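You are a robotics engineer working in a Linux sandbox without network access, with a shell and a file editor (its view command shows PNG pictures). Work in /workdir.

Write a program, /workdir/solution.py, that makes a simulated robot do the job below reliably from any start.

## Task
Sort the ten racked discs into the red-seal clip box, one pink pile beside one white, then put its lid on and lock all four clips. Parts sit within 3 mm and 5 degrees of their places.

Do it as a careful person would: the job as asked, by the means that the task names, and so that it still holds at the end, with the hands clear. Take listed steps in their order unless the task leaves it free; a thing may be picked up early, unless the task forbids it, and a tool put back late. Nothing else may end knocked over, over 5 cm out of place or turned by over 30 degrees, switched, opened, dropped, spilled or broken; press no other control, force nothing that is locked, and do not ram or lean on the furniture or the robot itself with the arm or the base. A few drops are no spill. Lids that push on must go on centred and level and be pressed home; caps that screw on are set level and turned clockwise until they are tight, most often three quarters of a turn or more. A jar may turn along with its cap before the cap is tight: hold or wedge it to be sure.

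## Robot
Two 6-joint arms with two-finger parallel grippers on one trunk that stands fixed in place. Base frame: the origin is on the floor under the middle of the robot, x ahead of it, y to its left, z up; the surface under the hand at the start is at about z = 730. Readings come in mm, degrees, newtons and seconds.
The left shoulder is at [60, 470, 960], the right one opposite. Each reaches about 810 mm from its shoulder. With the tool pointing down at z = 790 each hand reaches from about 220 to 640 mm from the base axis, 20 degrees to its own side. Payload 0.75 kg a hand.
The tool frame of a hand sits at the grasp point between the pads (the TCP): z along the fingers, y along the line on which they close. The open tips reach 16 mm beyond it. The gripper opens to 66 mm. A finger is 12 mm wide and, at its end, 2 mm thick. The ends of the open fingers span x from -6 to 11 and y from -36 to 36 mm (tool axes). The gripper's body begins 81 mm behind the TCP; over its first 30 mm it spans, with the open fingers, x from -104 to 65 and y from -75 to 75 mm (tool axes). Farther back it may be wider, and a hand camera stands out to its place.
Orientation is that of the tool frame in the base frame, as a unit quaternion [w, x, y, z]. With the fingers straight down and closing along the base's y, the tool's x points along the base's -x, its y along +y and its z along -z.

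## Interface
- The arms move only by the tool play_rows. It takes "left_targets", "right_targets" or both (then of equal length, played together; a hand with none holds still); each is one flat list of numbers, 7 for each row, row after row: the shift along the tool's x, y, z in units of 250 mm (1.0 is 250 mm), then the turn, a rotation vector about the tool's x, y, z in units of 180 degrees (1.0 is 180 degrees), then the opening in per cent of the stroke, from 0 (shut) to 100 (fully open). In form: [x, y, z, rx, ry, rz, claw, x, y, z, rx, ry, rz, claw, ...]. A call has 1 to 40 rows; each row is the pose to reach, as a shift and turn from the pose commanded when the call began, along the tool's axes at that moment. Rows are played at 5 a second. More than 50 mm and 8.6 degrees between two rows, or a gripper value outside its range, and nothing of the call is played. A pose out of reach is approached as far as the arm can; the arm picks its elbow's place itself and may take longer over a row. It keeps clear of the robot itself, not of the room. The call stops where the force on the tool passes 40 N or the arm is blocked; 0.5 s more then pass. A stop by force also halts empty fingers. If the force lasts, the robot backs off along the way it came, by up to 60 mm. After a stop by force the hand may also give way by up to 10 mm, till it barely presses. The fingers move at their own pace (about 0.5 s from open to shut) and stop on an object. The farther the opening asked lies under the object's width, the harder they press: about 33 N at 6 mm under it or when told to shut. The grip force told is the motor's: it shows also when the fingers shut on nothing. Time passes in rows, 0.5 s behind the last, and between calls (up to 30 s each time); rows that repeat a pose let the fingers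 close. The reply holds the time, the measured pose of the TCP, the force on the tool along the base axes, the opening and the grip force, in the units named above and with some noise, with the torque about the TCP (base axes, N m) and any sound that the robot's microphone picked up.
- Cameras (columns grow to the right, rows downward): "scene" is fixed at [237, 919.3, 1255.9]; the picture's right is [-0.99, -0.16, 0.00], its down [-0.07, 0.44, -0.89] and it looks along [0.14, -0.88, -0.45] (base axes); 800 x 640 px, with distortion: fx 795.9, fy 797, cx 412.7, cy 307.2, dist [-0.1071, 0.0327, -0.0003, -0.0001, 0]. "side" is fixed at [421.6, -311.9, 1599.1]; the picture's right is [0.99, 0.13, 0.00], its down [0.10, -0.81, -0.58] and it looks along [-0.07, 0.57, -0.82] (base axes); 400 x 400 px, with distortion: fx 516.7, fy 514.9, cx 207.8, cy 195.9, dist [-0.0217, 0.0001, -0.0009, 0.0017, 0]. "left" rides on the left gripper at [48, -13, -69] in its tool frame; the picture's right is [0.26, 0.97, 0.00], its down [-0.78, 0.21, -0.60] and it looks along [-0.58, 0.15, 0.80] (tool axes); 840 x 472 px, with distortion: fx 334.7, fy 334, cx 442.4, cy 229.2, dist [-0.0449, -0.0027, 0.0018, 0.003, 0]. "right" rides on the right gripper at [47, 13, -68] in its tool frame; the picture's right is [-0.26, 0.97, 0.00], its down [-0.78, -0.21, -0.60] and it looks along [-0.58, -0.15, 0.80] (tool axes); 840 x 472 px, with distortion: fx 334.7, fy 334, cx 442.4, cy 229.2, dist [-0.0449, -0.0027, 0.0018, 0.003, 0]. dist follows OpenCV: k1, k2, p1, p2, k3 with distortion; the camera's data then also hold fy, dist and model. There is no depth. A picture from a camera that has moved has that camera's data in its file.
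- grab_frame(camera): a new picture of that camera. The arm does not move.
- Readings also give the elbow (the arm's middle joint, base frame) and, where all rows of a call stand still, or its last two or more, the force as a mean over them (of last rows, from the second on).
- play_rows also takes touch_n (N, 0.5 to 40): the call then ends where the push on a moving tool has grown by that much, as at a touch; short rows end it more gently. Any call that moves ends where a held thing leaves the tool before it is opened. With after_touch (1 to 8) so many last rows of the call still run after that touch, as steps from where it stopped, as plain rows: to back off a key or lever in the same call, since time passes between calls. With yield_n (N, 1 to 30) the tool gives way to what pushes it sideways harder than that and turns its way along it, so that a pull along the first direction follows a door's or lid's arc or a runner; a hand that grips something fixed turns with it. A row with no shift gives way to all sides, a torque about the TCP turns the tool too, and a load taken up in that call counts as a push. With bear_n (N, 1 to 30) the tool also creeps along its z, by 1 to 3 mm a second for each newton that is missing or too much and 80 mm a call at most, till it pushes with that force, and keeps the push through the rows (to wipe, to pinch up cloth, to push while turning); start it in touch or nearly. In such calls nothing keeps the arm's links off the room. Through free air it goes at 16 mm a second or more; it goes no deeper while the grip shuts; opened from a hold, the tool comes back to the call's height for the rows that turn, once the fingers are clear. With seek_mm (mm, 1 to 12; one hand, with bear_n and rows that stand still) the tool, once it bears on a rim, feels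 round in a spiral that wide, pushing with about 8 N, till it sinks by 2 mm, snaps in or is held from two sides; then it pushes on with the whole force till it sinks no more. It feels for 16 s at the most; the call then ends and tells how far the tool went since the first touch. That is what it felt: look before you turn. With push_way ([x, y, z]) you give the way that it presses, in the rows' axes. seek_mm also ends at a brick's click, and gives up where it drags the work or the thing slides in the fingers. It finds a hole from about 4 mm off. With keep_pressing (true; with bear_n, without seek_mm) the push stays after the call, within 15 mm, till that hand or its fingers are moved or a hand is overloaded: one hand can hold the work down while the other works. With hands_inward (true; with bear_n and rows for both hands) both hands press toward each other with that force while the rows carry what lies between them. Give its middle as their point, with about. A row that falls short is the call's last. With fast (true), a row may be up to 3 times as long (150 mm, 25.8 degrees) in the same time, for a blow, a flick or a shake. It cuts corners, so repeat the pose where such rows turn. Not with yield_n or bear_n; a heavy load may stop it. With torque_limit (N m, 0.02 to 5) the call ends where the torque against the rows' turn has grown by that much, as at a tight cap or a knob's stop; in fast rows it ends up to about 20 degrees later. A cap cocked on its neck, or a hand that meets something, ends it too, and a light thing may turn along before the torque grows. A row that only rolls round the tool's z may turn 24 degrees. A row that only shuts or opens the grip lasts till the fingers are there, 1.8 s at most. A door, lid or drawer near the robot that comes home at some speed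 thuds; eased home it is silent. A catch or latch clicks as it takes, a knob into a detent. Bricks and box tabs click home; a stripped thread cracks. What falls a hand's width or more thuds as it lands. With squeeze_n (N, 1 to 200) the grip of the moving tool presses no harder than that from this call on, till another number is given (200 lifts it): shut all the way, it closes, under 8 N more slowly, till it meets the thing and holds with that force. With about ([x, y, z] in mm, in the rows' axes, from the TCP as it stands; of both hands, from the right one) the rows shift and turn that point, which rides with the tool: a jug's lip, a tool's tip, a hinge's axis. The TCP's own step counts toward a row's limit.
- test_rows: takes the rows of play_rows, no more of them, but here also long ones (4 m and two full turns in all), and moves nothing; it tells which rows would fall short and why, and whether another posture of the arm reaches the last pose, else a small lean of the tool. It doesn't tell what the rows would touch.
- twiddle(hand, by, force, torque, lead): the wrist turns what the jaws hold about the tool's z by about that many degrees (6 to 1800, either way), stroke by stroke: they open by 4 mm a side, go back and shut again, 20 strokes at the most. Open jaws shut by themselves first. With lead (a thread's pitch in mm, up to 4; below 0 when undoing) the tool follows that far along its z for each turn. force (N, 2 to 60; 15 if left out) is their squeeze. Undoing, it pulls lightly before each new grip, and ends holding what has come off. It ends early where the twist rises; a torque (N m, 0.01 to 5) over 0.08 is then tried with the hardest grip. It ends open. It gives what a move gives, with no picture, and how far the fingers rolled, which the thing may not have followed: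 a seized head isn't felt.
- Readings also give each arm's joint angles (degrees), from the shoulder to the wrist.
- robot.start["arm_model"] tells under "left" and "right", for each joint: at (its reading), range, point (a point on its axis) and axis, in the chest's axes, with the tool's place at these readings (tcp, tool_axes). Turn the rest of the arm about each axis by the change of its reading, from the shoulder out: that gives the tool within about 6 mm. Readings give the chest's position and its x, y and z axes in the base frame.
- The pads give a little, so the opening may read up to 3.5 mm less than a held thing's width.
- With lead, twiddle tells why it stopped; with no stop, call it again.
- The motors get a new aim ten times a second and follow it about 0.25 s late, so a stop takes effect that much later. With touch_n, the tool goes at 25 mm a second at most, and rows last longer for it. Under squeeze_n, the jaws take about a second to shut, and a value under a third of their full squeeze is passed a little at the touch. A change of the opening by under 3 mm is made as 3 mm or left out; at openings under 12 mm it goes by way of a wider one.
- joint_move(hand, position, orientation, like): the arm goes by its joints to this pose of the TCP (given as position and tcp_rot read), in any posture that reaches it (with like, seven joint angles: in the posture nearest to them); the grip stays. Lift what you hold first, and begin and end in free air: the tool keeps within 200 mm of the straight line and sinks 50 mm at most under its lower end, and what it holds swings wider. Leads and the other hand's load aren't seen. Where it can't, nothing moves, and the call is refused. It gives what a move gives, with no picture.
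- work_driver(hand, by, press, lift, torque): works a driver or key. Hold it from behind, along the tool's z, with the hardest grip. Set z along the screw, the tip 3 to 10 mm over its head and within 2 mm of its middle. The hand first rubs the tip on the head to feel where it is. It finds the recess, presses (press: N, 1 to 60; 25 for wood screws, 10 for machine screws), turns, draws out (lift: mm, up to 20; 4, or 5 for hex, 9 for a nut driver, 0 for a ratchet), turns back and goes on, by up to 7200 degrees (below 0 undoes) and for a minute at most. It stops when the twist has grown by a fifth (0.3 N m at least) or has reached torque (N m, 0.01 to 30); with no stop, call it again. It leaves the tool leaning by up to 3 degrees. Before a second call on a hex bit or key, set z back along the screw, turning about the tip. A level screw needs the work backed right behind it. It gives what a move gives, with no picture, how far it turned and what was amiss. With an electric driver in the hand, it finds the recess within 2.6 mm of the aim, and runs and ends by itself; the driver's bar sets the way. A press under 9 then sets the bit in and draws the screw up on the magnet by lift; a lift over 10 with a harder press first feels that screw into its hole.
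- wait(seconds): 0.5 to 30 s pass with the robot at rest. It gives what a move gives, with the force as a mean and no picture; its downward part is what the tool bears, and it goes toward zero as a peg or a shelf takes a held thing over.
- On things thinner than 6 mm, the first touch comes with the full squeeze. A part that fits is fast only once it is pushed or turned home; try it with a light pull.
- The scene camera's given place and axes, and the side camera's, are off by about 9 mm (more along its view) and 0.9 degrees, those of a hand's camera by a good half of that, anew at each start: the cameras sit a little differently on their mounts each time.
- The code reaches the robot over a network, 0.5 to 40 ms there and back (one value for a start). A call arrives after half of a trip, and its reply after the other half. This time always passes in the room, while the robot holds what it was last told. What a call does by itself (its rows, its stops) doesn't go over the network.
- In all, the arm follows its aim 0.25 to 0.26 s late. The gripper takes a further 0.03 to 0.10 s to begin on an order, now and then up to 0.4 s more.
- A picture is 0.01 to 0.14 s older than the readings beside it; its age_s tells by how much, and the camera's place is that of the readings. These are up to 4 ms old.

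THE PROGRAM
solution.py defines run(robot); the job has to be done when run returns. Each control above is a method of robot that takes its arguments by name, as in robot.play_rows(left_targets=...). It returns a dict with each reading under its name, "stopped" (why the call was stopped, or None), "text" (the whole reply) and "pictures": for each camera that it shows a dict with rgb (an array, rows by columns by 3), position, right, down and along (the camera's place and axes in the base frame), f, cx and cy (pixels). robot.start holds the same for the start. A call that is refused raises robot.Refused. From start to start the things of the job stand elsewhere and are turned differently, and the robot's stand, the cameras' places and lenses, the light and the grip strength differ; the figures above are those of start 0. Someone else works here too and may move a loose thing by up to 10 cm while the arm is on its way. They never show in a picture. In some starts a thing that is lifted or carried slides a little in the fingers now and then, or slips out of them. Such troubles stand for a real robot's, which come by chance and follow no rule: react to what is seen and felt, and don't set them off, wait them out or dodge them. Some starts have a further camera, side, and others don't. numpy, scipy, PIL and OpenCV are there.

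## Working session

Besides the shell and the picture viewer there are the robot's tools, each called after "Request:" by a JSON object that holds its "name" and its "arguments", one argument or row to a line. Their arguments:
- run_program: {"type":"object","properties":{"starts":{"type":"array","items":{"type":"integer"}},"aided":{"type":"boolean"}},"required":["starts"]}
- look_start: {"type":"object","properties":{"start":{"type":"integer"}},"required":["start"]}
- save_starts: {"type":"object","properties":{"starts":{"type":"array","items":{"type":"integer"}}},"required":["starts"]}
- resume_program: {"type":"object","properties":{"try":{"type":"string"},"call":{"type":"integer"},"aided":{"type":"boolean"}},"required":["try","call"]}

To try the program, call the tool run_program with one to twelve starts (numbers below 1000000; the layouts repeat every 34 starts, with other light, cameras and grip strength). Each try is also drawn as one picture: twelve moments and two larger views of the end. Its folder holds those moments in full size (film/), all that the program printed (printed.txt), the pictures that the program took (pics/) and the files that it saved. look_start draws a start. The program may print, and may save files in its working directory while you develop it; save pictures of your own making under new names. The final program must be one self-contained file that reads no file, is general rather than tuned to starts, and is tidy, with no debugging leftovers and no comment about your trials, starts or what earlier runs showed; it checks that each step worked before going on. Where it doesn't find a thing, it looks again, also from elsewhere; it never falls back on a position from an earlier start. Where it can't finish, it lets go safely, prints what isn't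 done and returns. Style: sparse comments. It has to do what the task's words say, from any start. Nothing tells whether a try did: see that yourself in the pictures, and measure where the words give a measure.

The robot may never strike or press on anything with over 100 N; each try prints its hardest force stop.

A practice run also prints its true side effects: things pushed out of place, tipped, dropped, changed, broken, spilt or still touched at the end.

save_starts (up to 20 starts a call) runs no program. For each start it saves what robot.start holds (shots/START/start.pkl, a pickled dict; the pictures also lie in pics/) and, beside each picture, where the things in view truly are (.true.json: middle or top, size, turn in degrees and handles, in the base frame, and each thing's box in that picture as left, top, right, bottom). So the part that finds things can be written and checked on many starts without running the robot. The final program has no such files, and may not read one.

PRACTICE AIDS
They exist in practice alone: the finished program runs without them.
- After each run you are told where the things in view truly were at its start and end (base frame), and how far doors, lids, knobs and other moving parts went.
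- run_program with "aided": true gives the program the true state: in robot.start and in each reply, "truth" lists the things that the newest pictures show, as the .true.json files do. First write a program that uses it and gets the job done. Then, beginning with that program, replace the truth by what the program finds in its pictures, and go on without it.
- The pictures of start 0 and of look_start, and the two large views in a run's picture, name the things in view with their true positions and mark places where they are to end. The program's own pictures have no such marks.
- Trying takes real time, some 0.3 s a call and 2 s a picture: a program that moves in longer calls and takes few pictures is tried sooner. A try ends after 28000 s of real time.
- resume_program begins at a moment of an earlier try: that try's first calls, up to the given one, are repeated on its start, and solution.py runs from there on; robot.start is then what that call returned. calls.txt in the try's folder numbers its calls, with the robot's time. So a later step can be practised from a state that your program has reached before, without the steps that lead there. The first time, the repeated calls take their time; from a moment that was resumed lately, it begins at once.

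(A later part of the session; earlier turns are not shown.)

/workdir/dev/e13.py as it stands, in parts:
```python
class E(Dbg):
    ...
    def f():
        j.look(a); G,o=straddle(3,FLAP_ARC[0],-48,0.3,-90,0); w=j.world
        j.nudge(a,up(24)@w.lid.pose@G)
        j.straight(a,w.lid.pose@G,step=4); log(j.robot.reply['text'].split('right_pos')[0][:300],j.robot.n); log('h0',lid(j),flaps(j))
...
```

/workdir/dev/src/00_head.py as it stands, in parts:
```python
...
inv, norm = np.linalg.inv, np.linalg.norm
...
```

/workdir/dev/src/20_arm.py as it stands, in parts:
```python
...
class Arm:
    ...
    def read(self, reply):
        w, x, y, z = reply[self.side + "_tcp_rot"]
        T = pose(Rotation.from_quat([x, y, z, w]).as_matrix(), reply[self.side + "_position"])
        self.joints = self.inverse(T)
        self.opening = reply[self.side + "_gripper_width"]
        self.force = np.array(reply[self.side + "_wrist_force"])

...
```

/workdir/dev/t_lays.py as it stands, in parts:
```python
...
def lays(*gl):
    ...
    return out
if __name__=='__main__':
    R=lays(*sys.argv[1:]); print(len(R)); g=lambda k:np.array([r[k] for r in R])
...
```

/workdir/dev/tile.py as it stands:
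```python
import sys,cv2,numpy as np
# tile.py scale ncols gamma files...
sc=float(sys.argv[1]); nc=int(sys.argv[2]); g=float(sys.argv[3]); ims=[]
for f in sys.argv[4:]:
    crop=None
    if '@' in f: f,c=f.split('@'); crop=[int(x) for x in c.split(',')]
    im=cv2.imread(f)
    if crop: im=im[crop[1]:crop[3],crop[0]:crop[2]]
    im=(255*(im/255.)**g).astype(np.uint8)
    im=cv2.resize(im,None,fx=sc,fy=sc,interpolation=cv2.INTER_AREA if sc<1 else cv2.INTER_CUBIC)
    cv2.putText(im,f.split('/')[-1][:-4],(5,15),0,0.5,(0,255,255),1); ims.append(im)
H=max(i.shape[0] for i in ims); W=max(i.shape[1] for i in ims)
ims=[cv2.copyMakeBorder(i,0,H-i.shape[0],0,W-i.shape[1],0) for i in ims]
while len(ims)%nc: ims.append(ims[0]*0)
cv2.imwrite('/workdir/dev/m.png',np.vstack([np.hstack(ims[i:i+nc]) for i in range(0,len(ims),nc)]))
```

```bash
cd /workdir; cat > dev/t_lays2.py <<'E'
exec(open('/workdir/dev/t_lays.py').read().split("if __name__")[0])
R=[r for r in lays(*sys.argv[1:]) if r['lean'] and abs(r['new'][1])<12]; g=lambda f:np.array([f(r) for r in R])
y0,y1,f0,new,n,rel=g(lambda r:r['lean'][0][0][1]),g(lambda r:r['lean'][-1][0][1]),g(lambda r:r['lean'][0][2]),g(lambda r:r['new'][1]),g(lambda r:r['n']),g(lambda r:r['e'][1])
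hx=g(lambda r:r['held'][0]); ey=g(lambda r:r['err'][1])
print(len(R),'looks',np.bincount(g(lambda r:len(r['lean']))))
for k in range(6):
    m=n==k; print(k,'release',rel[m].std().round(2),'first',y0[m].std().round(2),'>2:',(abs(y0[m])>2).sum(),'last',y1[m].std().round(2),'>1.5:',(abs(y1[m])>1.5).sum(),'new',new[m].std().round(2),'new-last',(new-y1)[m].mean().round(2),(new-y1)[m].std().round(2))
print('corr first vs release, finger, erry',[np.corrcoef(y0,v)[0,1].round(2) for v in (rel,f0,ey)],'new-last vs erry',np.corrcoef(new-y1,ey)[0,1].round(2), 'vs last-finger',np.corrcoef(new-y1,y1-g(lambda r:r['lean'][-1][2]))[0,1].round(2))
for r in R:
    if abs(r['new'][1])>2.2 or np.linalg.norm(r['moved'])>2 or abs(r['lean'][0][0][1])>3: print(r['run'],r['at'],r['side'],r['n'],r['plan'],'err',r['err'],'hx',r['held'][0],[(l[0][1],l[2]) for l in r['lean']].__repr__().replace('np.float64',''),'new',r['new'],'mv',r['moved'])
E
python3 -W ignore dev/t_lays2.py '06[0-4]*' 2>&1 | cut -c1-220; grep -n "class Thing" -A32 dev/src/30_world.py | head -60
```

```text
319 looks [  0 181  96  42]
0 release 0.7 first 0.9 >2: 2 last 0.44 >1.5: 1 new 0.9 new-last 0.29 0.82
1 release 0.58 first 0.87 >2: 1 last 0.47 >1.5: 0 new 0.82 new-last 0.23 0.74
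2 release 1.17 first 1.03 >2: 3 last 0.54 >1.5: 1 new 1.22 new-last 0.13 1.2
3 release 0.85 first 1.14 >2: 4 last 0.55 >1.5: 1 new 1.16 new-last 0.12 0.94
4 release 0.82 first 1.31 >2: 3 last 0.91 >1.5: 1 new 1.31 new-last 0.39 0.8
5 release 0.89 first 1.17 >2: 4 last 0.54 >1.5: 1 new 1.01 new-last 0.09 0.85
corr first vs release, finger, erry [np.float64(0.05), np.float64(0.14), np.float64(-0.1)] new-last vs erry -0.35 vs last-finger 0.12
060_start102 #355 l 5 (0, 24, 0) err [ 1.3  0.1 -1. ] hx 2.6 [((3.1), 4.9), ((1.5), 2.0), ((1.6), 2.8)] new [0.3 0.9] mv [-0.7 -0.7]
060_start109 #292 l 3 (0, 24, 0) err [-0.2  1.3 -0.4] hx 5.1 [((-0.6), -1.9)] new [-0.4 -3.3] mv [ 0.5 -0.9]
060_start96 #167 r 3 (0, 24, 180) err [ 1.2  0.4 -1.2] hx 2.8 [((-0.4), 1.2)] new [-2.7 -1.6] mv [-2.1 -0.7]
060_start96 #203 r 4 (0, 24, 180) err [ 0.7  1.8 -1.2] hx 2.4 [((-1.1), -2.8), ((-1.5), -1.8), ((-0.9), -0.4)] new [ 0.3 -2. ] mv [-0.3 -2. ]
060_start96 #353 l 2 (0, 8, 180) err [-0.8  0.1  4.2] hx 3.1 [((-2.3), 1.9), ((1.4), 6.0), ((1.4), 5.3)] new [0.4 1. ] mv [-2.3  1.7]
060_start96 #396 l 3 (0, 8, 0) err [ 0.1  1.  -0.9] hx 2.7 [((-1.1), 1.6), ((0.8), 5.3), ((0.4), 4.5)] new [ 0.5 -0.6] mv [-4.1 -0.1]
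062_start111 #358 l 5 (0, 24, 180) err [ 0.7  0.2 -1.2] hx 3.7 [((0.4), 1.6)] new [-0.3  2.4] mv [0. 0.]
062_start111 #399 l 3 (0, 16, 0) err [-0.1  1.  -0.3] hx 3.3 [((0.0), -0.2)] new [-0.3 -2.4] mv [-0.  0.]
062_start122 #283 l 2 (0, 16, 180) err [ 0.7  0.8 -0.4] hx 3.4 [((-3.3), -1.2), ((-0.2), 4.1)] new [-0.3  0.2] mv [-1.1  1.5]
062_start123 #153 l 0 (0, 24, 0) err [ 0.6  0.6 -0.6] hx 2.5 [((-0.9), -1.1), ((0.4), 1.4)] new [ 0.3 -2.5] mv [nan nan]
063_start109 #406 l 3 (0, 24, 180) err [-0.6  2.1  0.5] hx 1.4 [((-3.7), -0.1), ((-2.5), 2.3), ((-2.3), 3.0)] new [-0.5 -3.4] mv [-2.3  0. ]
063_start113 #253 r 3 (0, 24, 180) err [ 1.6  0.9 -2.9] hx 1.3 [((-0.0), -1.1)] new [-0.5  2.3] mv [0. 0.]
063_start128 #211 l 3 (0, 24, 0) err [ 0.4 -1.1  0.2] hx 3.4 [((0.4), -0.2)] new [0. 2.] mv [-3.6 -0.4]
063_start128 #245 l 2 (0, 8, 0) err [-0.8 -0.1 -1.4] hx 3.6 [((-2.4), 0.1), ((-0.4), 3.9)] new [-0.9 -2.4] mv [-0.9 -0.4]
063_start128 #343 l 4 (0, 24, 180) err [-0.5  0.9 -1.2] hx 3.5 [((1.8), 0.7), ((1.5), -2.4), ((1.3), -4.8)] new [-0.9  2.4] mv [-0.4  1.4]
063_start132 #346 l 4 (0, 24, 0) err [ 0.8 -1.2 -2.9] hx -0.9 [((-4.0), 2.4)] new [ 0.2 -4.2] mv [0. 0.]
063_start87 #215 r 2 (0, 8, 0) err [-0.   0.1 -0.5] hx 1.5 [((-0.2), -0.5)] new [-0.1 -3.7] mv [0. 0.]
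064_start131 #374 l 4 (0, 24, 0) err [ 1.1 -1.3 -0.3] hx 0.9 [((1.1), 0.3), ((0.2), -1.6)] new [0.1 2.3] mv [1.  0.1]
064_start131 #432 l 5 (0, 24, 0) err [ 3.1 -1.5 -1.1] hx 2.3 [((0.9), -0.4), ((0.8), -3.7), ((0.5), -6.5)] new [0.1 2.3] mv [-8.   1.7]
064_start150 #345 r 3 (0, 8, 0) err [ 1.2 -0.1 -0.5] hx 0.6 [((-2.0), -1.4), ((0.7), 1.7), ((0.6), 1.5)] new [-0.2  0.7] mv [-1.  2.]
10:class Thing:
11-    """Something whose pose is tracked, relative to the base, to a tool or to another thing."""
12-
13-    def __init__(self, kind):
14-        self.kind = kind
15-        self.parent = self.local = None
16-        self.height = TABLE + (LID_ON_BLOCK if kind == "lid" else 0)
17-        self.share = self.weakest = 0.0
18-        self.count = self.visible = self.misses = 0
19-        self.tracked = True
20-        self.slid = np.zeros(3)
21-
22-    @property
23-    def pose(self):
24-        return self.local if self.parent is None else self.parent.pose @ self.local
25-
26-
27-class Disc:
28-    """One of the ten discs, with the colour seen on it so far."""
29-
30-    def __init__(self, rack, slot):
31-        self.rack, self.slot, self.seat = rack, slot, shift(0, slot, DISC_IN_RACK)
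32-        self.red = self.weight = 0.0
33-
34-    def drawn(self, height):
35-        """Its pose when drawn this far out of the slot, rolled toward the rack's middle so that it cannot jam."""
36-        roll = np.sign(self.slot) * min(0.7 + 0.4 * height, 9)
37-        return self.rack.pose @ shift(0, self.slot, RACK[2]) @ spin(roll, 0, 0) @ up(DISC_IN_RACK - RACK[2] + height)
38-
39-    @property
40-    def colour(self):
41-        return "pink" if self.red > 0.1 * self.weight else "white"
42-
```

```bash
cd /workdir/runs; for x in "060_start109 292" "063_start87 215" "062_start111 399" "062_start123 153" "063_start113 253" "062_start111 358"; do set -- $x; awk "/^== #$2 /{f=1} f&&/LEAN/{print; n++} f&&/true piles/{exit}" $1/log.txt | tail -1 | sed 's/corr\[[^]]*\]//' | cut -c1-260; done; cd ..; sed -n 43,250p dev/src/30_world.py
```

```text
  #310 l t0.1 o28.6  r0:41/50 box:30/47 lid:28/28 disc:32/44 P:26/28 W:13/15 Ebox[5.4 0.3 0.4] Elid[ 5.3 -0.7  0.2] LEAN[35.1 -0.6 15.7] slope11 finger-1.9 true[36.2 -2.9 15. ]T166
  #225 r t0.1 o28.5  !r0:6/18 !box:13/20 disc:36/40 P:12/13 W:30/30 LEAN[34.6 -0.2 13.2] slope10 finger-0.5 true[36.7 -3.6 13. ]T12
  #419 l t0.2 o27.5  !r1:8/26 box:34/52 lid:28/28 !disc:18/50 P:29/31 W:20/26 Ebox[-1.7 -0.   0.5] Elid[0.  0.4 0.3] LEAN[-35.6   0.   15.5] slope14 finger-0.2 true
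  #171 l t0.1 o27.6  r1:27/29 box:50/63 lid:57/57 disc:44/47 P:32/32 Ebox[2.8 0.2 0.2] Elid[ 3.  -0.6 -0.4] LEAN[-36.6   0.4  10.6] slope13 finger1.4 true[-37.2  -0.8  10. ]T168
  #269 r t0.2 o28.5  r0:28/40 box:50/62 lid:73/75 !disc:24/44 P:15/27 W:31/32 Ebox[-6.6 -3.3 -0.8] Elid[-6.7 -5.6 -0.4] LEAN[35.1 -0.  13.2] slope11 finger-1.1 true[36.7  0.6 15. ]T166
  #376 l t0.1 o28.4  box:27/37 disc:34/45 P:22/30 W:21/29 Ebox[-1.4 -1.8  0.6] LEAN[35.7  0.4 15.2] slope10 finger1.6 true[36.2  1.6 15. ]T10

class World:
    """A Kalman filter over the arms' errors, the cameras and the things."""

    def __init__(self, arms, scene):
        self.arms = arms
        self.racks = [Thing("rack"), Thing("rack")]
        self.box, self.lid = Thing("box"), Thing("lid")
        self.disc = Thing("disc")
        self.piles = {"pink": Thing("disc"), "white": Thing("disc")}
        self.wall = Thing("wall")
        self.wall.local, self.wall.tracked, self.wall_score = shift(530, 0, TABLE), False, 0
        self.loose = [*self.racks, self.box, self.lid]
        self.things = [*self.loose, self.disc, *self.piles.values(), self.wall]
        self.cameras = {name: Thing("camera") for name in (*SIDES, "scene")}
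        self.racked = [Disc(rack, slot) for rack in self.racks for slot in SLOTS]
        self.current = None
        self.block_pose = None
        self.block, first = {}, 0
        for key in [*arms.values(), *self.cameras.values(), *self.things]:
            self.block[key] = slice(first, first + (len(ARM_DOUBT) if isinstance(key, Arm) else 6))
            first = self.block[key].stop
        self.cover = np.zeros((first, first))
        for side, arm in arms.items():
            self.doubt(arm, ARM_DOUBT)
            self.place(self.cameras[side], arm.given_mount, np.zeros(6), arm)
        self.place(self.cameras["scene"], scene.given, (7, 7, 14, 0.8, 0.8, 0.8))

    def doubt(self, key, sigma):
        self.cover[self.block[key], self.block[key]] += np.diag(np.square(sigma))

    def place(self, thing, local, sigma=np.zeros(6), parent=None):
        thing.local, thing.parent = local, parent
        self.cover[self.block[thing]] = self.cover[:, self.block[thing]] = 0
        self.doubt(thing, sigma)

    def travelled(self, arm, angles):
        """The part of a joint's error that varies with posture is forgotten as the joint turns."""
        keep = np.exp(-abs(angles) / 25)
        fade = np.ones(len(self.cover))
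        fade[self.block[arm]][15:] = keep
        self.cover *= np.outer(fade, fade)
        self.doubt(arm, np.r_[np.zeros(15), REST_DOUBT * np.sqrt(1 - keep ** 2)])
        arm.error[15:] *= keep

    def frame(self, key, state, known):
        """The pose of a tool or thing at this state, and its change with the state."""
        if key not in known:
            block, slope = self.block[key], np.zeros((6, len(state)))
            if isinstance(key, Arm):
                T, slope[:, block] = key.locate(state[block])
            else:
                T, slope[:, block] = key.local @ twist(state[block]), np.eye(6)
                if key.parent is not None:
                    above, moves = self.frame(key.parent, state, known)
                    T, slope = above @ T, slope + adjoint(T) @ moves
            known[key] = T, slope
        return known[key]

    def predict(self, view):
        view.pose = self.cameras[view.name].pose

    def standing(self):
        """The discs outside the box whose places are known, with their poses."""
        found = [(d, d.rack.pose @ d.seat) for d in self.racked
                 if d.rack.local is not None and d is not self.current]
        return found + [(self.current, self.disc.pose)] if self.current else found

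    def drop_disc(self):
        self.current = self.disc.parent = self.disc.local = None

    def hidden(self, eye, P, thing=None):
        hidden = np.zeros(len(P), bool)
        for _, T in self.standing():
            hidden |= behind_disc(T, eye, P)
        if isinstance(self.lid.parent, Arm) and thing is not self.lid:
            hidden |= behind_lid(self.lid.pose, eye, P)
        return hidden

    def outline(self, view, thing):
        T, eye = thing.pose, view.pose[:3, 3]
        edges = OUTLINES[thing.kind](apply(inv(T), eye))
        P = apply(T, edges.points)
        hidden = self.hidden(eye, P, thing)
        if thing.parent in self.racks:
            hidden |= P[:, 2] < TABLE + RACK[2] + 3
        return edges.only(~hidden)

    def fit(self, view, things, guess=True):
        """Fits the state to a picture, and notes for each thing how well it agrees."""
        outlines = {thing: self.outline(view, thing) for thing in things}
        outlines = {thing: edges for thing, edges in outlines.items() if len(edges.points)}
        for thing in things:
            thing.share, thing.count, thing.visible = 0.0, 0, 0

        # Each outline may also be a little off in this picture alone.
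        n = len(self.cover)
        slack = [0.15 + 0.001 * norm(thing.pose[:3, 3] - view.pose[:3, 3]) for thing in outlines]
        prior = block_diag(self.cover, np.diag(np.square(np.outer(slack, (1, 1, 2, 0.7, 0.7, 0.5)).ravel())))

        def matches(state, reach):
            known, pairs = {}, []
            camera, slope = self.frame(self.cameras[view.name], state, known)
            for i, (thing, edges) in enumerate(outlines.items()):
                own = slice(n + 6 * i, n + 6 * i + 6)
                T, moves = self.frame(thing, state, known)
                match = Match(view, edges, inv(camera) @ T @ twist(state[own]), reach)
                J = match.by_camera @ slope + match.by_thing @ moves
                J[:, own] = match.by_thing
                pairs.append((match, J))
            return pairs

        zero = np.zeros(len(prior))
        if not outlines:
            return zero, self.cover
        state, spread = gamble(matches, prior, zero) if guess else (zero, 9)
        tries = [settle(matches, prior, state, spread)]
        for _ in range(3 if spread > 10 else 0):
            if agreement(tries[-1][2])[0] > 0.85:
                break
            again = gamble(matches, prior, tries[-1][0] * RNG.integers(2))[0]
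            tries.append(settle(matches, prior, again, spread))
        state, cover, pairs = max(tries, key=lambda t: agreement(t[2])[1])
        for thing, (match, _) in zip(outlines, pairs):
            thing.count, thing.visible = int(match.good.sum()), int(match.visible.sum())
            thing.share = thing.count / max(thing.visible, 1)
            thing.weakest = match.weakest(match.side)
            if thing.kind != "disc":
                # A thing that has slid along one of its sides still fits that side.
                thing.share = min(thing.share, 1.4 * match.weakest(match.side % 2))
        return state[:n], cover[:n, :n]

    def update(self, view, things=None):
        """Takes in a picture. Things that do not lie on its edges are left out; returns the others."""
        things = [t for t in things or self.things if t.local is not None and t.tracked]
        for thing in things:
            if thing.parent is None:
                self.doubt(thing, 0.12 * RESTING)
        while things:
            state, cover = self.fit(view, things)
            bad = [t for t in things if t.share < 0.55 and t.count]
            if not bad:
                self.accept(state, cover)
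                break
            things.remove(min(bad, key=lambda t: t.share))
        self.predict(view)
        return [t for t in things if t.count >= (10 if t.kind == "disc" else 16)]

    def accept(self, state, cover):
        self.cover = (cover + cover.T) / 2
        for key, block in self.block.items():
            if isinstance(key, Arm):
                key.error += state[block]
            elif key.local is not None:
                key.local = key.local @ twist(state[block])

    def read_colours(self, view, seen):
        eye, grey = view.pose[:3, 3], np.median(view.channels["red"][::4, ::4])
        for disc, T in self.standing():
            if (self.disc if disc is self.current else disc.rack) not in seen:
                continue
            P = apply(T, FACE)
            keep = view.shows(view.pixels(P)) & ~self.hidden(eye, P) & (P[:, 2] > TABLE + RACK[2] + 6)
            if keep.sum() >= 6 and view.breadth(T) > 9:
                weight = keep.mean() * min(view.breadth(T), 40)
                disc.red += weight * np.clip(view.median("red", P[keep]) - grey, -0.05, 0.25)
                disc.weight += weight

    def follow_slide(self, view, thing):
        """Seeks a held thing that may have slid in the fingers. Returns whether it was found."""
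        before = self.cover.copy()
        self.doubt(thing, SLIDING[thing.kind])
        state, cover = self.fit(view, [thing])
        found = thing.share > 0.78 and thing.count >= 15
        if thing is self.disc:
            # The box's rim can pass for the edge of a disc that sits higher, but a disc only slides downward.
            move = thing.pose[:3, :3] @ state[self.block[thing]][:3]
            found = found and norm(move) > 3.5 and move[2] < 0
        self.cover = before
        if found:
            self.accept(state, cover)
        return found

    def find(self, view, thing, near=None, height=None):
        """Looks for a thing all over the table, or near a pose. Returns whether it was found."""
        before, best = (thing.local, self.cover.copy(), thing.count, thing.visible), None
        for T in candidates(view, thing.kind, height or thing.height, near):
            if before[0] is not None and T[:, 0] @ before[0][:, 0] < 0:
                T = T @ spin(0, 0, 180)
            if any(overlap(thing.kind, T, t) for t in self.loose if t is not thing):
                continue
            self.place(thing, T, (60, 60, 0.3, 0.1, 0.1, 20))
            state, cover = self.fit(view, [thing], guess=False)
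            enough = thing.count >= 66
            if thing.kind == "rack":
                enough = thing.count >= 52 and thing.weakest > 0.55 and self.shows_discs(view, thing, state, near is None)
            if enough and thing.share > 0.7 and (best is None or thing.count * thing.share > best[0]):
                best = (thing.count * thing.share, T, state, cover, thing.count, thing.visible)
        if best is None:
            thing.local, self.cover, thing.count, thing.visible = before
            return False
        _, thing.local, state, cover, thing.count, thing.visible = best
        thing.height = height or thing.height
        for disc in self.racked:
            if disc.rack is thing and near is None:
                disc.red = disc.weight = 0.0
        self.accept(state, cover)
        self.predict(view)
```

```bash
cd /workdir/runs; C=@170,130,620,440; python3 ../dev/tile.py 1.0 3 1.0 060_start109/v0310.jpg$C 063_start87/v0225.jpg$C 062_start111/v0419.jpg$C 062_start123/v0171.jpg$C 063_start113/v0269.jpg$C 062_start111/v0376.jpg$C; cd ..; sed -n 1,150p dev/src/10_vision.py
```

```text
# ------------------------------------------------------------------ vision

SOFTNESS = {"light": 0.4, "red": 1.2, "wood": 1.0, "any": 0.4}


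class View:
    """A picture with its lens, the channels that show the things, and a mask."""

    def __init__(self, name, picture):
        self.name = name
        self.focal = np.array([picture["f"], picture.get("fy", picture["f"])])
        self.centre = np.array([picture["cx"], picture["cy"]])
        self.dist = np.array(picture.get("dist", np.zeros(5)), float)
        axes = np.array([picture["right"], picture["down"], picture["along"]]).T
        self.given = pose(Rotation.from_matrix(axes).as_matrix(), picture["position"])
        self.pose = self.given
        self.rgb = cv2.GaussianBlur(np.asarray(picture["rgb"], np.float32), (0, 0), 0.8)
        r, g, b = cv2.split(self.rgb)
        total = r + g + b + 30
        light = np.log(total)
        red = 2 * (r - g - np.maximum(g - b, 0)) / total
        wood = 3 * (g - b) / total
        self.channels = {"light": light, "red": red, "wood": wood,
                         "any": cv2.merge([0.7 * light, red, wood])}
        self.floor = {name: 0.012 + 2.5 * grain(self.channels[name]) for name in ("light", "red", "wood")}
        self.floor["any"] = 1.2 * self.floor["light"]
        self.clear = np.zeros(light.shape, np.uint8)
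        self.clear[4:-4, 4:-4] = 1

    def project(self, P):
        """Pixels of points given in the camera's frame."""
        z = np.maximum(P[..., 2], 1)
        x, y = P[..., 0] / z, P[..., 1] / z
        r = np.minimum(x * x + y * y, 2.6)
        k1, k2, p1, p2, k3 = self.dist
        g = 1 + r * (k1 + r * (k2 + r * k3))
        uv = np.stack([x * g + 2 * p1 * x * y + p2 * (r + 2 * x * x),
                       y * g + p1 * (r + 2 * y * y) + 2 * p2 * x * y], -1)
        return np.where(P[..., 2:] > 5, uv * self.focal + self.centre, -1000)

    def pixels(self, P):
        return self.project(apply(inv(self.pose), P))

    def shows(self, uv):
        return sample(self.clear, uv, cv2.INTER_NEAREST, cv2.BORDER_CONSTANT) > 0

    def median(self, channel, P):
        """A channel's value over those of the points that are in view; None if these are too few."""
        uv = self.pixels(P)
        uv = uv[self.shows(uv)]
        return np.median(sample(self.channels[channel], uv)) if len(uv) >= 6 else None

    def breadth(self, disc):
        """How many pixels wide the face of a disc at this pose appears."""
        eye = self.pose[:3, 3] - disc[:3, 3]
        return 2 * DISC_R * self.focal[0] * abs(eye @ disc[:3, 1]) / (eye @ eye)

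    def hide(self, P, margin=3):
        """Masks the convex hull of points given in the camera's frame."""
        P = P[P[:, 2] > 5]
        if len(P) > 2:
            hull = cv2.convexHull(np.clip(self.project(P), -4000, 4000).astype(np.int32))
            cv2.fillConvexPoly(self.clear, hull, 0)
            cv2.polylines(self.clear, [hull], True, 0, 2 * margin + 1)


def grain(image):
    image = cv2.blur(image, (1, 4))
    return 1.48 * float(np.median(abs(image[::3, 2:] - image[::3, :-2])))


def sample(image, uv, how=cv2.INTER_LINEAR, border=cv2.BORDER_REPLICATE):
    grid = uv.reshape(-1, uv.shape[-2], 2).astype(np.float32)
    out = cv2.remap(image, grid, None, how, borderMode=border)
    return out.reshape(uv.shape[:-1] + image.shape[2:])


class Edges:
    """Points on an outline, with tangents and directions to the brighter side."""

    def __init__(self, channel, points, tangents, inward):
        self.channel = channel
        self.points, self.tangents, self.inward = points, tangents, inward

    def only(self, keep):
        return Edges(self.channel, self.points[keep], self.tangents[keep], self.inward[keep])

    def moved(self, T):
        R = T[:3, :3].T
        return Edges(self.channel, apply(T, self.points), self.tangents @ R, self.inward @ R)


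class Match:
    """Edge strength across an outline, as seen with the thing at T in the camera's frame."""

    def __init__(self, view, edges, T, reach):
        seen = edges.moved(T)
        uv = view.project(seen.points)
        along = unit(view.project(seen.points + 0.1 * seen.tangents) - uv)
        normal = along[:, ::-1] * (-1, 1)
        normal *= np.sign(((view.project(seen.points + 0.1 * seen.inward) - uv) * normal).sum(1))[:, None]
        self.visible = view.shows(uv)
        scale = view.focal[0] / max(np.median(seen.points[:, 2]), 60)
        reach = max(reach, round(1.2 * scale))
        self.offsets = np.arange(-reach, reach + 0.1, 0.5)
        k = int(np.clip(round(2 * SOFTNESS[edges.channel] * scale), 2, 5))
        line = uv[:, None] + np.arange(-2 * reach - k, 2 * reach + k + 1)[:, None] * normal[:, None] / 2
        profile = sum(sample(view.channels[edges.channel], line + t * along[:, None])
                      for t in (-1.5, 0, 1.5)) / 3
        step = (profile[:, 2 * k:] - profile[:, :-2 * k]) / view.floor[edges.channel]
        self.strength = (norm(step, axis=2) if step.ndim == 3 else step) * view.shows(line[:, k:-k])
        slope = np.stack([((view.project(seen.points + 0.01 * e) - uv) * normal).sum(1) / 0.01
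                          for e in np.eye(3)], 1)
        own = slope @ T[:3, :3]
        self.by_camera = -np.c_[slope, np.radians(np.cross(seen.points, slope))]
        self.by_thing = np.c_[own, np.radians(np.cross(edges.points, own))]

        a, b, c = self.strength[:, :-2], self.strength[:, 1:-1], self.strength[:, 2:]
        peaks = np.where((b >= a) & (b >= c) & (b > 1), b * np.exp(-0.5 * (self.offsets[1:-1] / reach) ** 2), 0)
        i = peaks.argmax(1)
        a, b, c = (v[np.arange(len(i)), i] for v in (a, b, c))
        self.error = self.offsets[i + 1] + 0.5 * np.clip(0.5 * (a - c) / np.minimum(a - 2 * b + c, -1e-6), -1, 1)
        self.found = self.visible & peaks.any(1)
        self.weight = self.found * np.clip(b / 2.5, 0, 1) / (1 + (3 * self.error / reach) ** 2) ** 2
        self.good = self.found & (abs(self.error) < max(0.7 + 0.25 * k, 0.9 * scale))
        self.side = np.rint(np.arctan2(edges.tangents[:, 1], edges.tangents[:, 0]) / (np.pi / 2)) % 4
        self.normal = normal

    def weakest(self, groups):
        """The least share of good points among the groups that are well in view."""
        parts = [self.good[self.visible & (groups == group)] for group in set(groups)]
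        return min((part.mean() for part in parts if len(part) >= 10), default=1.0)


def settle(matches, prior, start=None, spread=0.0):
    """Fits a state with covariance prior to the edges that matches(state, reach) yields.

    matches gives (Match, Jacobian) pairs. Returns the state, its covariance and the last pairs.
    """
    n = len(prior)
    state = np.zeros(n) if start is None else start
    root = np.linalg.cholesky(prior + 1e-9 * np.eye(n))
    for reach in (6, 4, 3, 2, 2) if spread < 6 else (9, 6, 4, 3, 2, 2):
        pairs = matches(state, reach)
        J = np.vstack([j for _, j in pairs]) @ root
        w = np.concatenate([m.weight for m, _ in pairs])
        e = np.concatenate([m.error for m, _ in pairs])
        white = np.linalg.solve(root, state)
```

View /workdir/dev/m.png

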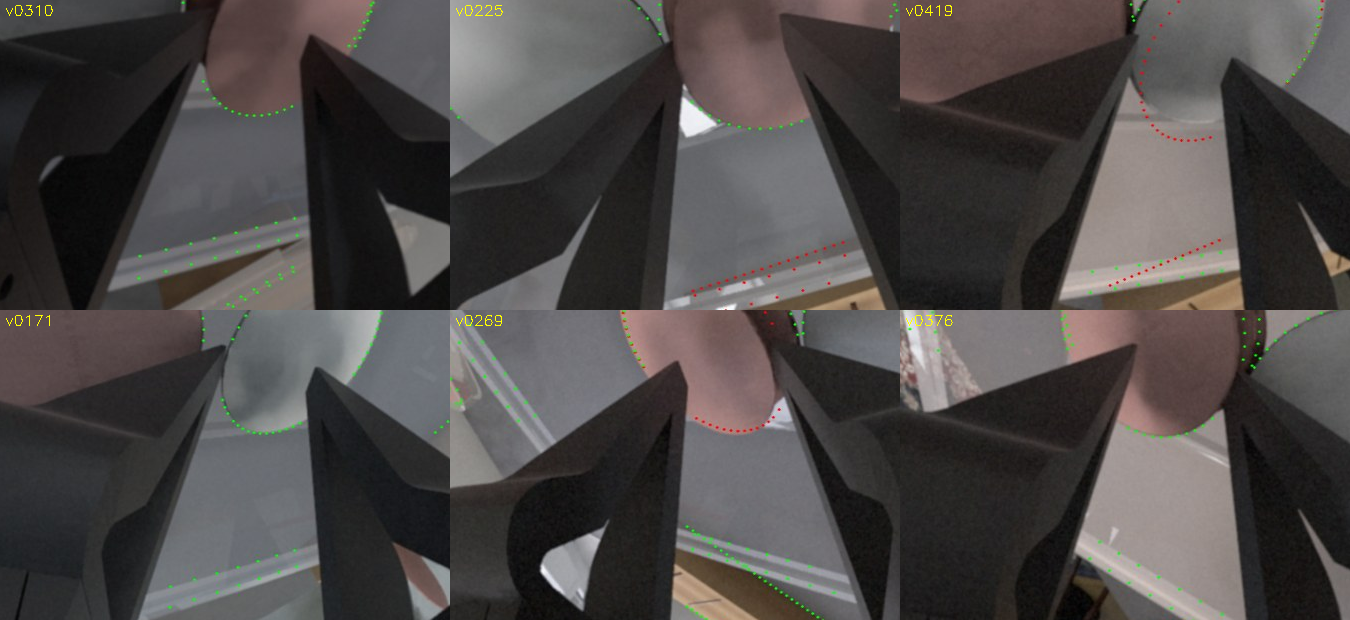

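```bash
cd /workdir; cat dev/rep.py; cat dev/t_lean.py | head -40; sed -n 150,190p dev/src/10_vision.py; grep -n "SLIDING =\|RESTING =" dev/src/*; grep -h LEAN runs/06[0-4]*/log.txt | grep -c '!disc'; grep -h LEAN runs/06[0-4]*/log.txt | grep -c '!box';  grep -h LEAN runs/06[0-4]*/log.txt | wc -l
```

```text
import os,tempfile
exec(open('/workdir/dev/load.py').read())
_d=os.getcwd(); os.chdir(tempfile.mkdtemp()); exec(open('/workdir/dev/aid.py').read()); os.chdir(_d); E=type('E',(Dbg,),{}); _register()
class Replay:
    def __init__(s,run,j): s.files=sorted((f for f in glob.glob(run+'/pics/*.png') if '/000_' not in f),key=lambda f:int(f.split('/')[-1].split('_')[0])); s.pic=j.pic; s.n=0; s.things=j.truth
    def grab_frame(s,camera):
        f=s.files[s.pic]; s.pic+=1; assert camera in f,f
        p=json.load(open(f[:-3]+'json')); p['rgb']=cv2.imread(f)[:,:,::-1]; s.file=f
        return {'pictures':{camera:p}}
def folder(run): return glob.glob(f'/workdir/runs/{run}' if '_' in str(run) else f'/workdir/runs/{run:03d}_*')[0]
def at(run,n):
    run=folder(run); j=pickle.load(open(f'{run}/l{n:04d}.pkl','rb')); j.robot=Replay(run,j)
    side=j.robot.files[j.pic].split('_')[-1][:-4]
    return j,j.arms.get(side)
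def step(run,n): return pickle.load(open(f'{folder(run)}/s{n:04d}.pkl','rb'))
def looks(run): return [int(f[-8:-4]) for f in sorted(glob.glob(f'{folder(run)}/l[0-9]*.pkl'))]
exec(open('/workdir/dev/rep.py').read())
import re,sys
for run in sys.argv[1:]:
    print(run)
    L=open(f'/workdir/runs/{run}/log.txt').read().split('\n'); prev=0
    for l in L:
        m=re.match(r'\s+#(\d+) ([lr]) .*LEAN(\[.*?\]) slope(\d+)',l)
        if not m: continue
        n=int(m[1])
        if n-prev<3: prev=n; continue
        prev=n
        j=pickle.load(open(f'/workdir/runs/{run}/l{n:04d}.pkl','rb')); a=j.arms['left' if m[2]=='l' else 'right']; w=j.world
        T=inv(w.box.pose)@a.pose; tips=[apply(T,TIP+s*a.opening/2*Y) for s in(1,-1)]; tip=min(tips,key=lambda p:p[2])
        c=w.current.colour; top=BOX_FLOOR+DISC_PITCH*(j.counts[c]-1); sg=1 if c=='pink' else -1
        e=np.array([float(x) for x in m[3][1:-1].split()]); s=np.radians(int(m[4]))
        print(f' #{n} {m[2]} {c[0]}{j.counts[c]} tilt{np.degrees(np.arccos(-T[2,2])):.0f} o{a.opening:.1f} tip x{tip[0]*sg:.1f} z{tip[2]-top:.1f} | slope{m[4]} low edge{e[2]-35*np.sin(s)-top:.1f} high edge x{e[0]*sg-35*np.cos(s):.1f} z{e[2]+35*np.sin(s)-top:.1f} F{a.force} mount{untwist(inv(a.given_mount)@w.cameras[a.side].local)[:3]}')
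        white = np.linalg.solve(root, state)
        cover = inv(np.eye(n) + J.T @ (J * w[:, None]))
        state = state + root @ cover @ (J.T @ (w * e) - white)
    return state, root @ cover @ root.T, matches(state, 2)


def gamble(matches, prior, state, most=60):
    """Draws states from the prior and homes in on the one whose edges lie best on the picture's."""
    root = np.linalg.cholesky(prior + 1e-9 * np.eye(len(prior)))
    pairs = matches(state, 2)
    J = np.vstack([j[m.visible] for m, j in pairs]) @ root
    if len(J) < 8:
        return state, 0.0
    _, size, axes = np.linalg.svd(J / np.sqrt(len(J)), full_matrices=False)
    spread = norm(size)
    if spread < 1.2:
        return state, spread
    reach = int(min(most, 4 * spread + 3))
    pairs = matches(state, reach)
    merit = np.clip(np.vstack([m.strength[m.visible] for m, _ in pairs]) / 3, 0, 1)
    thin = slice(None, None, max(1, len(J) // 200))
    merit, J = merit[thin], J[thin]
    axes, size = axes[size > 0.4], size[size > 0.4]
    J, home = J @ axes.T, axes @ np.linalg.solve(root, state)
    rows = np.arange(len(J))
    best, width = np.zeros((1, len(axes))), 1.3 * size
    for blur in (9, 5, 3, 1.5, 0.7):
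        blur = min(blur, spread / 2)
        wide = maximum_filter1d(merit, int(2 * blur) * 2 + 1, axis=1)
        wide = np.pad(wide - wide.mean(1, keepdims=True), ((0, 0), (1, 1)))
        draws = best[RNG.integers(len(best), size=4000 if spread > 6 else 800)]
        draws = np.vstack([best, draws + RNG.normal(size=draws.shape) * width / size])
        index = np.clip(np.rint(2 * (draws @ J.T + reach)) + 1, 0, wide.shape[1] - 1).astype(int)
        score = wide[rows, index].sum(1) - 0.5 * ((draws + home) ** 2).sum(1)
        best, width = draws[np.argsort(-score)[:25]], np.minimum(size, 0.6 * blur)
    return state + root @ axes.T @ best[0], spread


def agreement(pairs):
    """The share of the visible outline that lies on edges, and how many of its points do."""
    good = sum(int(m.good.sum()) for m, _ in pairs)
dev/src/30_world.py:5:RESTING = np.array([1, 1, 0.01, 0.01, 0.01, 0.6])
dev/src/30_world.py:6:SLIDING = {"disc": np.array([5, 0.2, 7, 0.3, 0, 0.3]), "lid": np.array([4, 4, 4, 4, 4, 3])}
3
80
581
```

```bash
cd /workdir; wc -l dev/src/*.py; cat dev/mk.sh; cat dev/src/00_head.py dev/src/20_arm.py
```

```text
  119 dev/src/00_head.py
  309 dev/src/10_vision.py
  131 dev/src/20_arm.py
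  357 dev/src/30_world.py
  159 dev/src/40_plan.py
  158 dev/src/50_robot.py
  742 dev/src/60_job.py
 1975 total
#!/bin/bash
cd /workdir; cat dev/src/*.py dev/aid.py dev/clipaid.py dev/$1.py > solution.py
"""Sort the racked discs into the clip box, put its lid on and lock the clips.

Lengths are in mm, angles in degrees, poses are 4 x 4 matrices.
"""
import contextlib
import itertools

import cv2
import numpy as np
from scipy.linalg import block_diag
from scipy.ndimage import maximum_filter1d
from scipy.spatial import ConvexHull, distance_matrix
from scipy.spatial.transform import Rotation

inv, norm = np.linalg.inv, np.linalg.norm
X, Y, Z = np.eye(3)
RNG = np.random.default_rng(0)
SIDES = ("left", "right")
TABLE, TABLE_EDGE = 730.0, 250.0
BENCH_EDGE, BENCH_TOP, PRESSED = 185.0, 835.0, 25.0

DISC_R, DISC_T, DISC_PITCH = 35.0, 1.2, 1.5
SLOTS = (-72.0, -36.0, 0.0, 36.0, 72.0)
RACK = np.array([41.2, 90.3, 27.5])
DISC_IN_RACK = 45.0
BOX = np.array([79.5, 52.0, 60.0])
BOX_FLOOR = 2.2
PILE_X = 35.3
# The lid's frame lies in the plane of its seal.
LID = np.array([82.5, 55.0])
LID_ON_TABLE, LID_ON_BLOCK, LID_ON_BOX = 7.5, 48.25, 63.6
BLOCK = np.array([45.0, 25.0, 45.0])
HINGE = np.array([83.0, 54.4])
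FLAP_HALF, FLAP_LENGTH = (28.7, 52.5), 21.0


class Trouble(Exception):
    """A step could not be done."""


# ---------------------------------------------------------------- geometry

def turn(v):
    return Rotation.from_rotvec(np.radians(v)).as_matrix()


def rotvec(R):
    return Rotation.from_matrix(R[:3, :3]).as_rotvec(degrees=True)


def pose(R=np.eye(3), p=(0, 0, 0)):
    T = np.eye(4)
    T[:3, :3], T[:3, 3] = R, p
    return T


def shift(x, y, z):
    return pose(p=(x, y, z))


def up(height):
    return shift(0, 0, height)


def spin(x, y, z):
    return pose(turn((x, y, z)))


def twist(v):
    return pose(turn(v[3:]), v[:3])


def untwist(T):
    return np.r_[T[:3, 3], rotvec(T)]


def apply(T, P):
    return np.asarray(P, float) @ T[:3, :3].T + T[:3, 3]


def unit(v):
    return v / (norm(v, axis=-1, keepdims=True) + 1e-12)


def heading(T):
    return np.degrees(np.arctan2(T[1, 0], T[0, 0]))


def level(x, y, z, yaw):
    return pose(turn((0, 0, yaw)), (x, y, z))


def adjoint(T):
    """Turns a small motion of a frame into that of a frame which sits at T in it."""
    back, A = T[:3, :3].T, np.zeros((6, 6))
    A[:3, :3] = A[3:, 3:] = back
    A[:3, 3:] = back @ np.radians(np.cross(np.eye(3), T[:3, 3])).T
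    return A


def blend(A, B, t):
    R = A[:3, :3] @ turn(t * rotvec(inv(A) @ B))
    return pose(R, A[:3, 3] + t * (B[:3, 3] - A[:3, 3]))


def gap(A, B):
    return norm(A[:3, 3] - B[:3, 3]), norm(rotvec(inv(A) @ B))


def grid(*axes):
    return np.stack(np.meshgrid(*axes, indexing="ij"), -1).reshape(-1, len(axes)).astype(float)


def circle(radius, count):
    a = np.radians((np.arange(count) + 0.5) * 360 / count)
    return radius * np.c_[np.cos(a), 0 * a, np.sin(a)]


DOWN = spin(0, 180, 0)


# -------------------------------------------------------------------- arms

UPPER, FORE, HAND, KINK = np.hypot(300, 60), 300.0, 200.0, np.degrees(np.arctan2(60, 300))
STROKE = 66.0
JOINT_LOW = np.array([-170, -95, 22, -165, 14, -166])
JOINT_HIGH = np.array([170, 72 + KINK, 160, 165, 118, 166])
JOINT_MIDDLE = np.array([0, 30, 90, 0, 60, 0])
STIFFNESS = np.array([67, 250, 230, 30, 50, 8.0])
# Errors of the readings: joint offsets, joint gains, a shift of the tool, and a rest that varies with posture.
REST_DOUBT = np.array([0.07, 0.06, 0.07, 0.14, 0.14, 0.14])
ARM_DOUBT = np.r_[1.8, 1.2, 1.5, 3.5, 4.0, 3.0, [0.7] * 6, 0.7, 0.7, 3.0, REST_DOUBT]


def about(axis, angle):
    c, s = np.cos(np.radians(angle)), np.sin(np.radians(angle))
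    return np.array([[c, 0, s], [0, 1, 0], [-s, 0, c]] if axis == "y" else [[c, -s, 0], [s, c, 0], [0, 0, 1]])


class Arm:
    """Kinematics of one arm, and what is known of how it differs from its readings."""

    def __init__(self, side, start):
        self.side = side
        self.shoulder = np.add(start["chest position"], start["arm_model"][side]["point"][1])
        self.read(start)
        self.command = self.joints.copy()
        self.asked = self.opening
        self.given_mount = inv(self.forward(self.joints)) @ View(side, start["pictures"][side]).given
        self.error = np.zeros(len(ARM_DOUBT))
        self.trim = np.zeros((2, 6))
        self.in_step = False
        self.whim = 0.0

    def read(self, reply):
        w, x, y, z = reply[self.side + "_tcp_rot"]
        T = pose(Rotation.from_quat([x, y, z, w]).as_matrix(), reply[self.side + "_position"])
        self.joints = self.inverse(T)
        self.opening = reply[self.side + "_gripper_width"]
        self.force = np.array(reply[self.side + "_wrist_force"])

    def elbow(self, q):
        return self.shoulder + about("z", q[0]) @ about("y", q[1])[:, 2] * UPPER

    def forward(self, q):
        R = about("z", q[0]) @ about("y", q[1] + q[2])
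        wrist = self.elbow(q) + R[:, 2] * FORE
        R = R @ about("z", q[3]) @ about("y", q[4]) @ about("z", q[5])
        return pose(R, wrist + R[:, 2] * HAND)

    def inverse(self, T):
        """Joint angles with the elbow up; out of reach, those of the stretched arm."""
        w = T[:3, 3] - T[:3, 2] * HAND - self.shoulder
        waist, out = np.degrees(np.arctan2(w[1], w[0])), np.hypot(w[0], w[1])
        bend = np.arccos(np.clip((w @ w - UPPER ** 2 - FORE ** 2) / (2 * UPPER * FORE), -1, 1))
        lean = np.arctan2(out, w[2]) - np.arctan2(FORE * np.sin(bend), UPPER + FORE * np.cos(bend))
        M = (about("z", waist) @ about("y", np.degrees(lean + bend))).T @ T[:3, :3]
        return np.r_[waist, np.degrees([lean, bend, np.arctan2(M[1, 2], M[0, 2]),
                                        np.arccos(np.clip(M[2, 2], -1, 1)), np.arctan2(M[2, 1], -M[2, 0])])]

    def true_joints(self, q, error):
        return q + error[:6] + error[6:12] * np.radians(q - JOINT_MIDDLE) + error[15:]

    def true_pose(self, q):
        return self.forward(self.true_joints(q, self.error)) @ shift(*self.error[12:15])

    @property
    def pose(self):
        return self.true_pose(self.joints)

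    @property
    def stretched(self):
        return self.joints[2] < JOINT_LOW[2]

    def locate(self, change):
        """The tool's true pose with a change to the errors, and how it varies with them."""
        error = self.error + change
        q, end = self.true_joints(self.joints, error), shift(*error[12:15])
        T = self.forward(q) @ end
        J = np.array([untwist(inv(T) @ self.forward(q + 0.01 * e) @ end) / 0.01 for e in np.eye(6)]).T
        return T, np.c_[J, J * np.radians(self.joints - JOINT_MIDDLE), np.eye(6, 3), J]

    def aim(self, T):
        """The readings at which the tool truly has pose T."""
        q = wanted = self.inverse(T @ shift(*-self.error[12:15]))
        for _ in range(2):
            q = q + wanted - self.true_joints(q, self.error)
        return q

    def reaches(self, q):
        return bool((q > JOINT_LOW).all() and (q < JOINT_HIGH).all())

    def bearing(self, T, force):
        """The command at which the fingertips, held up at pose T, press with this force."""
        q = self.aim(T)
        at = apply(self.forward(q), TIP)
        J = np.array([apply(self.forward(q + 0.01 * e), TIP) - at for e in np.eye(6)]) / np.radians(10)
        return q - self.lags(q).mean(0) + np.degrees(J @ force / STIFFNESS)

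    def lags(self, q):
        """How far each joint rests from its command after turning forward, and after turning back."""
        def energy(q):
            T = self.forward(q)
            return 1.2 * self.elbow(q)[2] + 0.5 * apply(T, (0, 0, -HAND))[2] + 0.9 * apply(T, (-8, 0, -110))[2]

        rest = energy(q)
        load = np.array([rest - energy(q + 0.01 * e) for e in np.eye(6)]) / np.radians(0.01) / 300
        middle = np.array([0, 0.22, 0.16, 0, -0.05, 0]) + load * (0, 0.31, 0.21, 2.6, 1.5, 0)
        play = np.array([0.17, 0.4, 0.5, 0.25, 0.27, 0.2]) + load * (0, 0.13, 0, 0, 0, 0)
        return np.array([middle - play, middle + play]) + self.trim

    def commands(self, path):
        """Commands that lead the sticky joints along a path of readings."""
        q, command, out = self.joints.copy(), self.command.copy(), []
        for i, goal in enumerate(path):
            if i % 4 == 0 or i == len(path) - 1:
                lags = self.lags(goal)
            moves = abs(goal - q) > 0.03
            command = np.where(moves, goal - np.where(goal > q, lags[0], lags[1]), command)
            q = np.where(moves, goal, q)
            out.append(command)
        return out

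    def rows(self, commands, openings):
        home = inv(self.forward(self.command))
        rows = []
        for q, opening in zip(commands, openings):
            step = untwist(home @ self.forward(q))
            rows += [*step[:3] / 250, *step[3:] / 180, np.clip(100 * opening / STROKE, 0, 100)]
        return [float(v) for v in rows]
```

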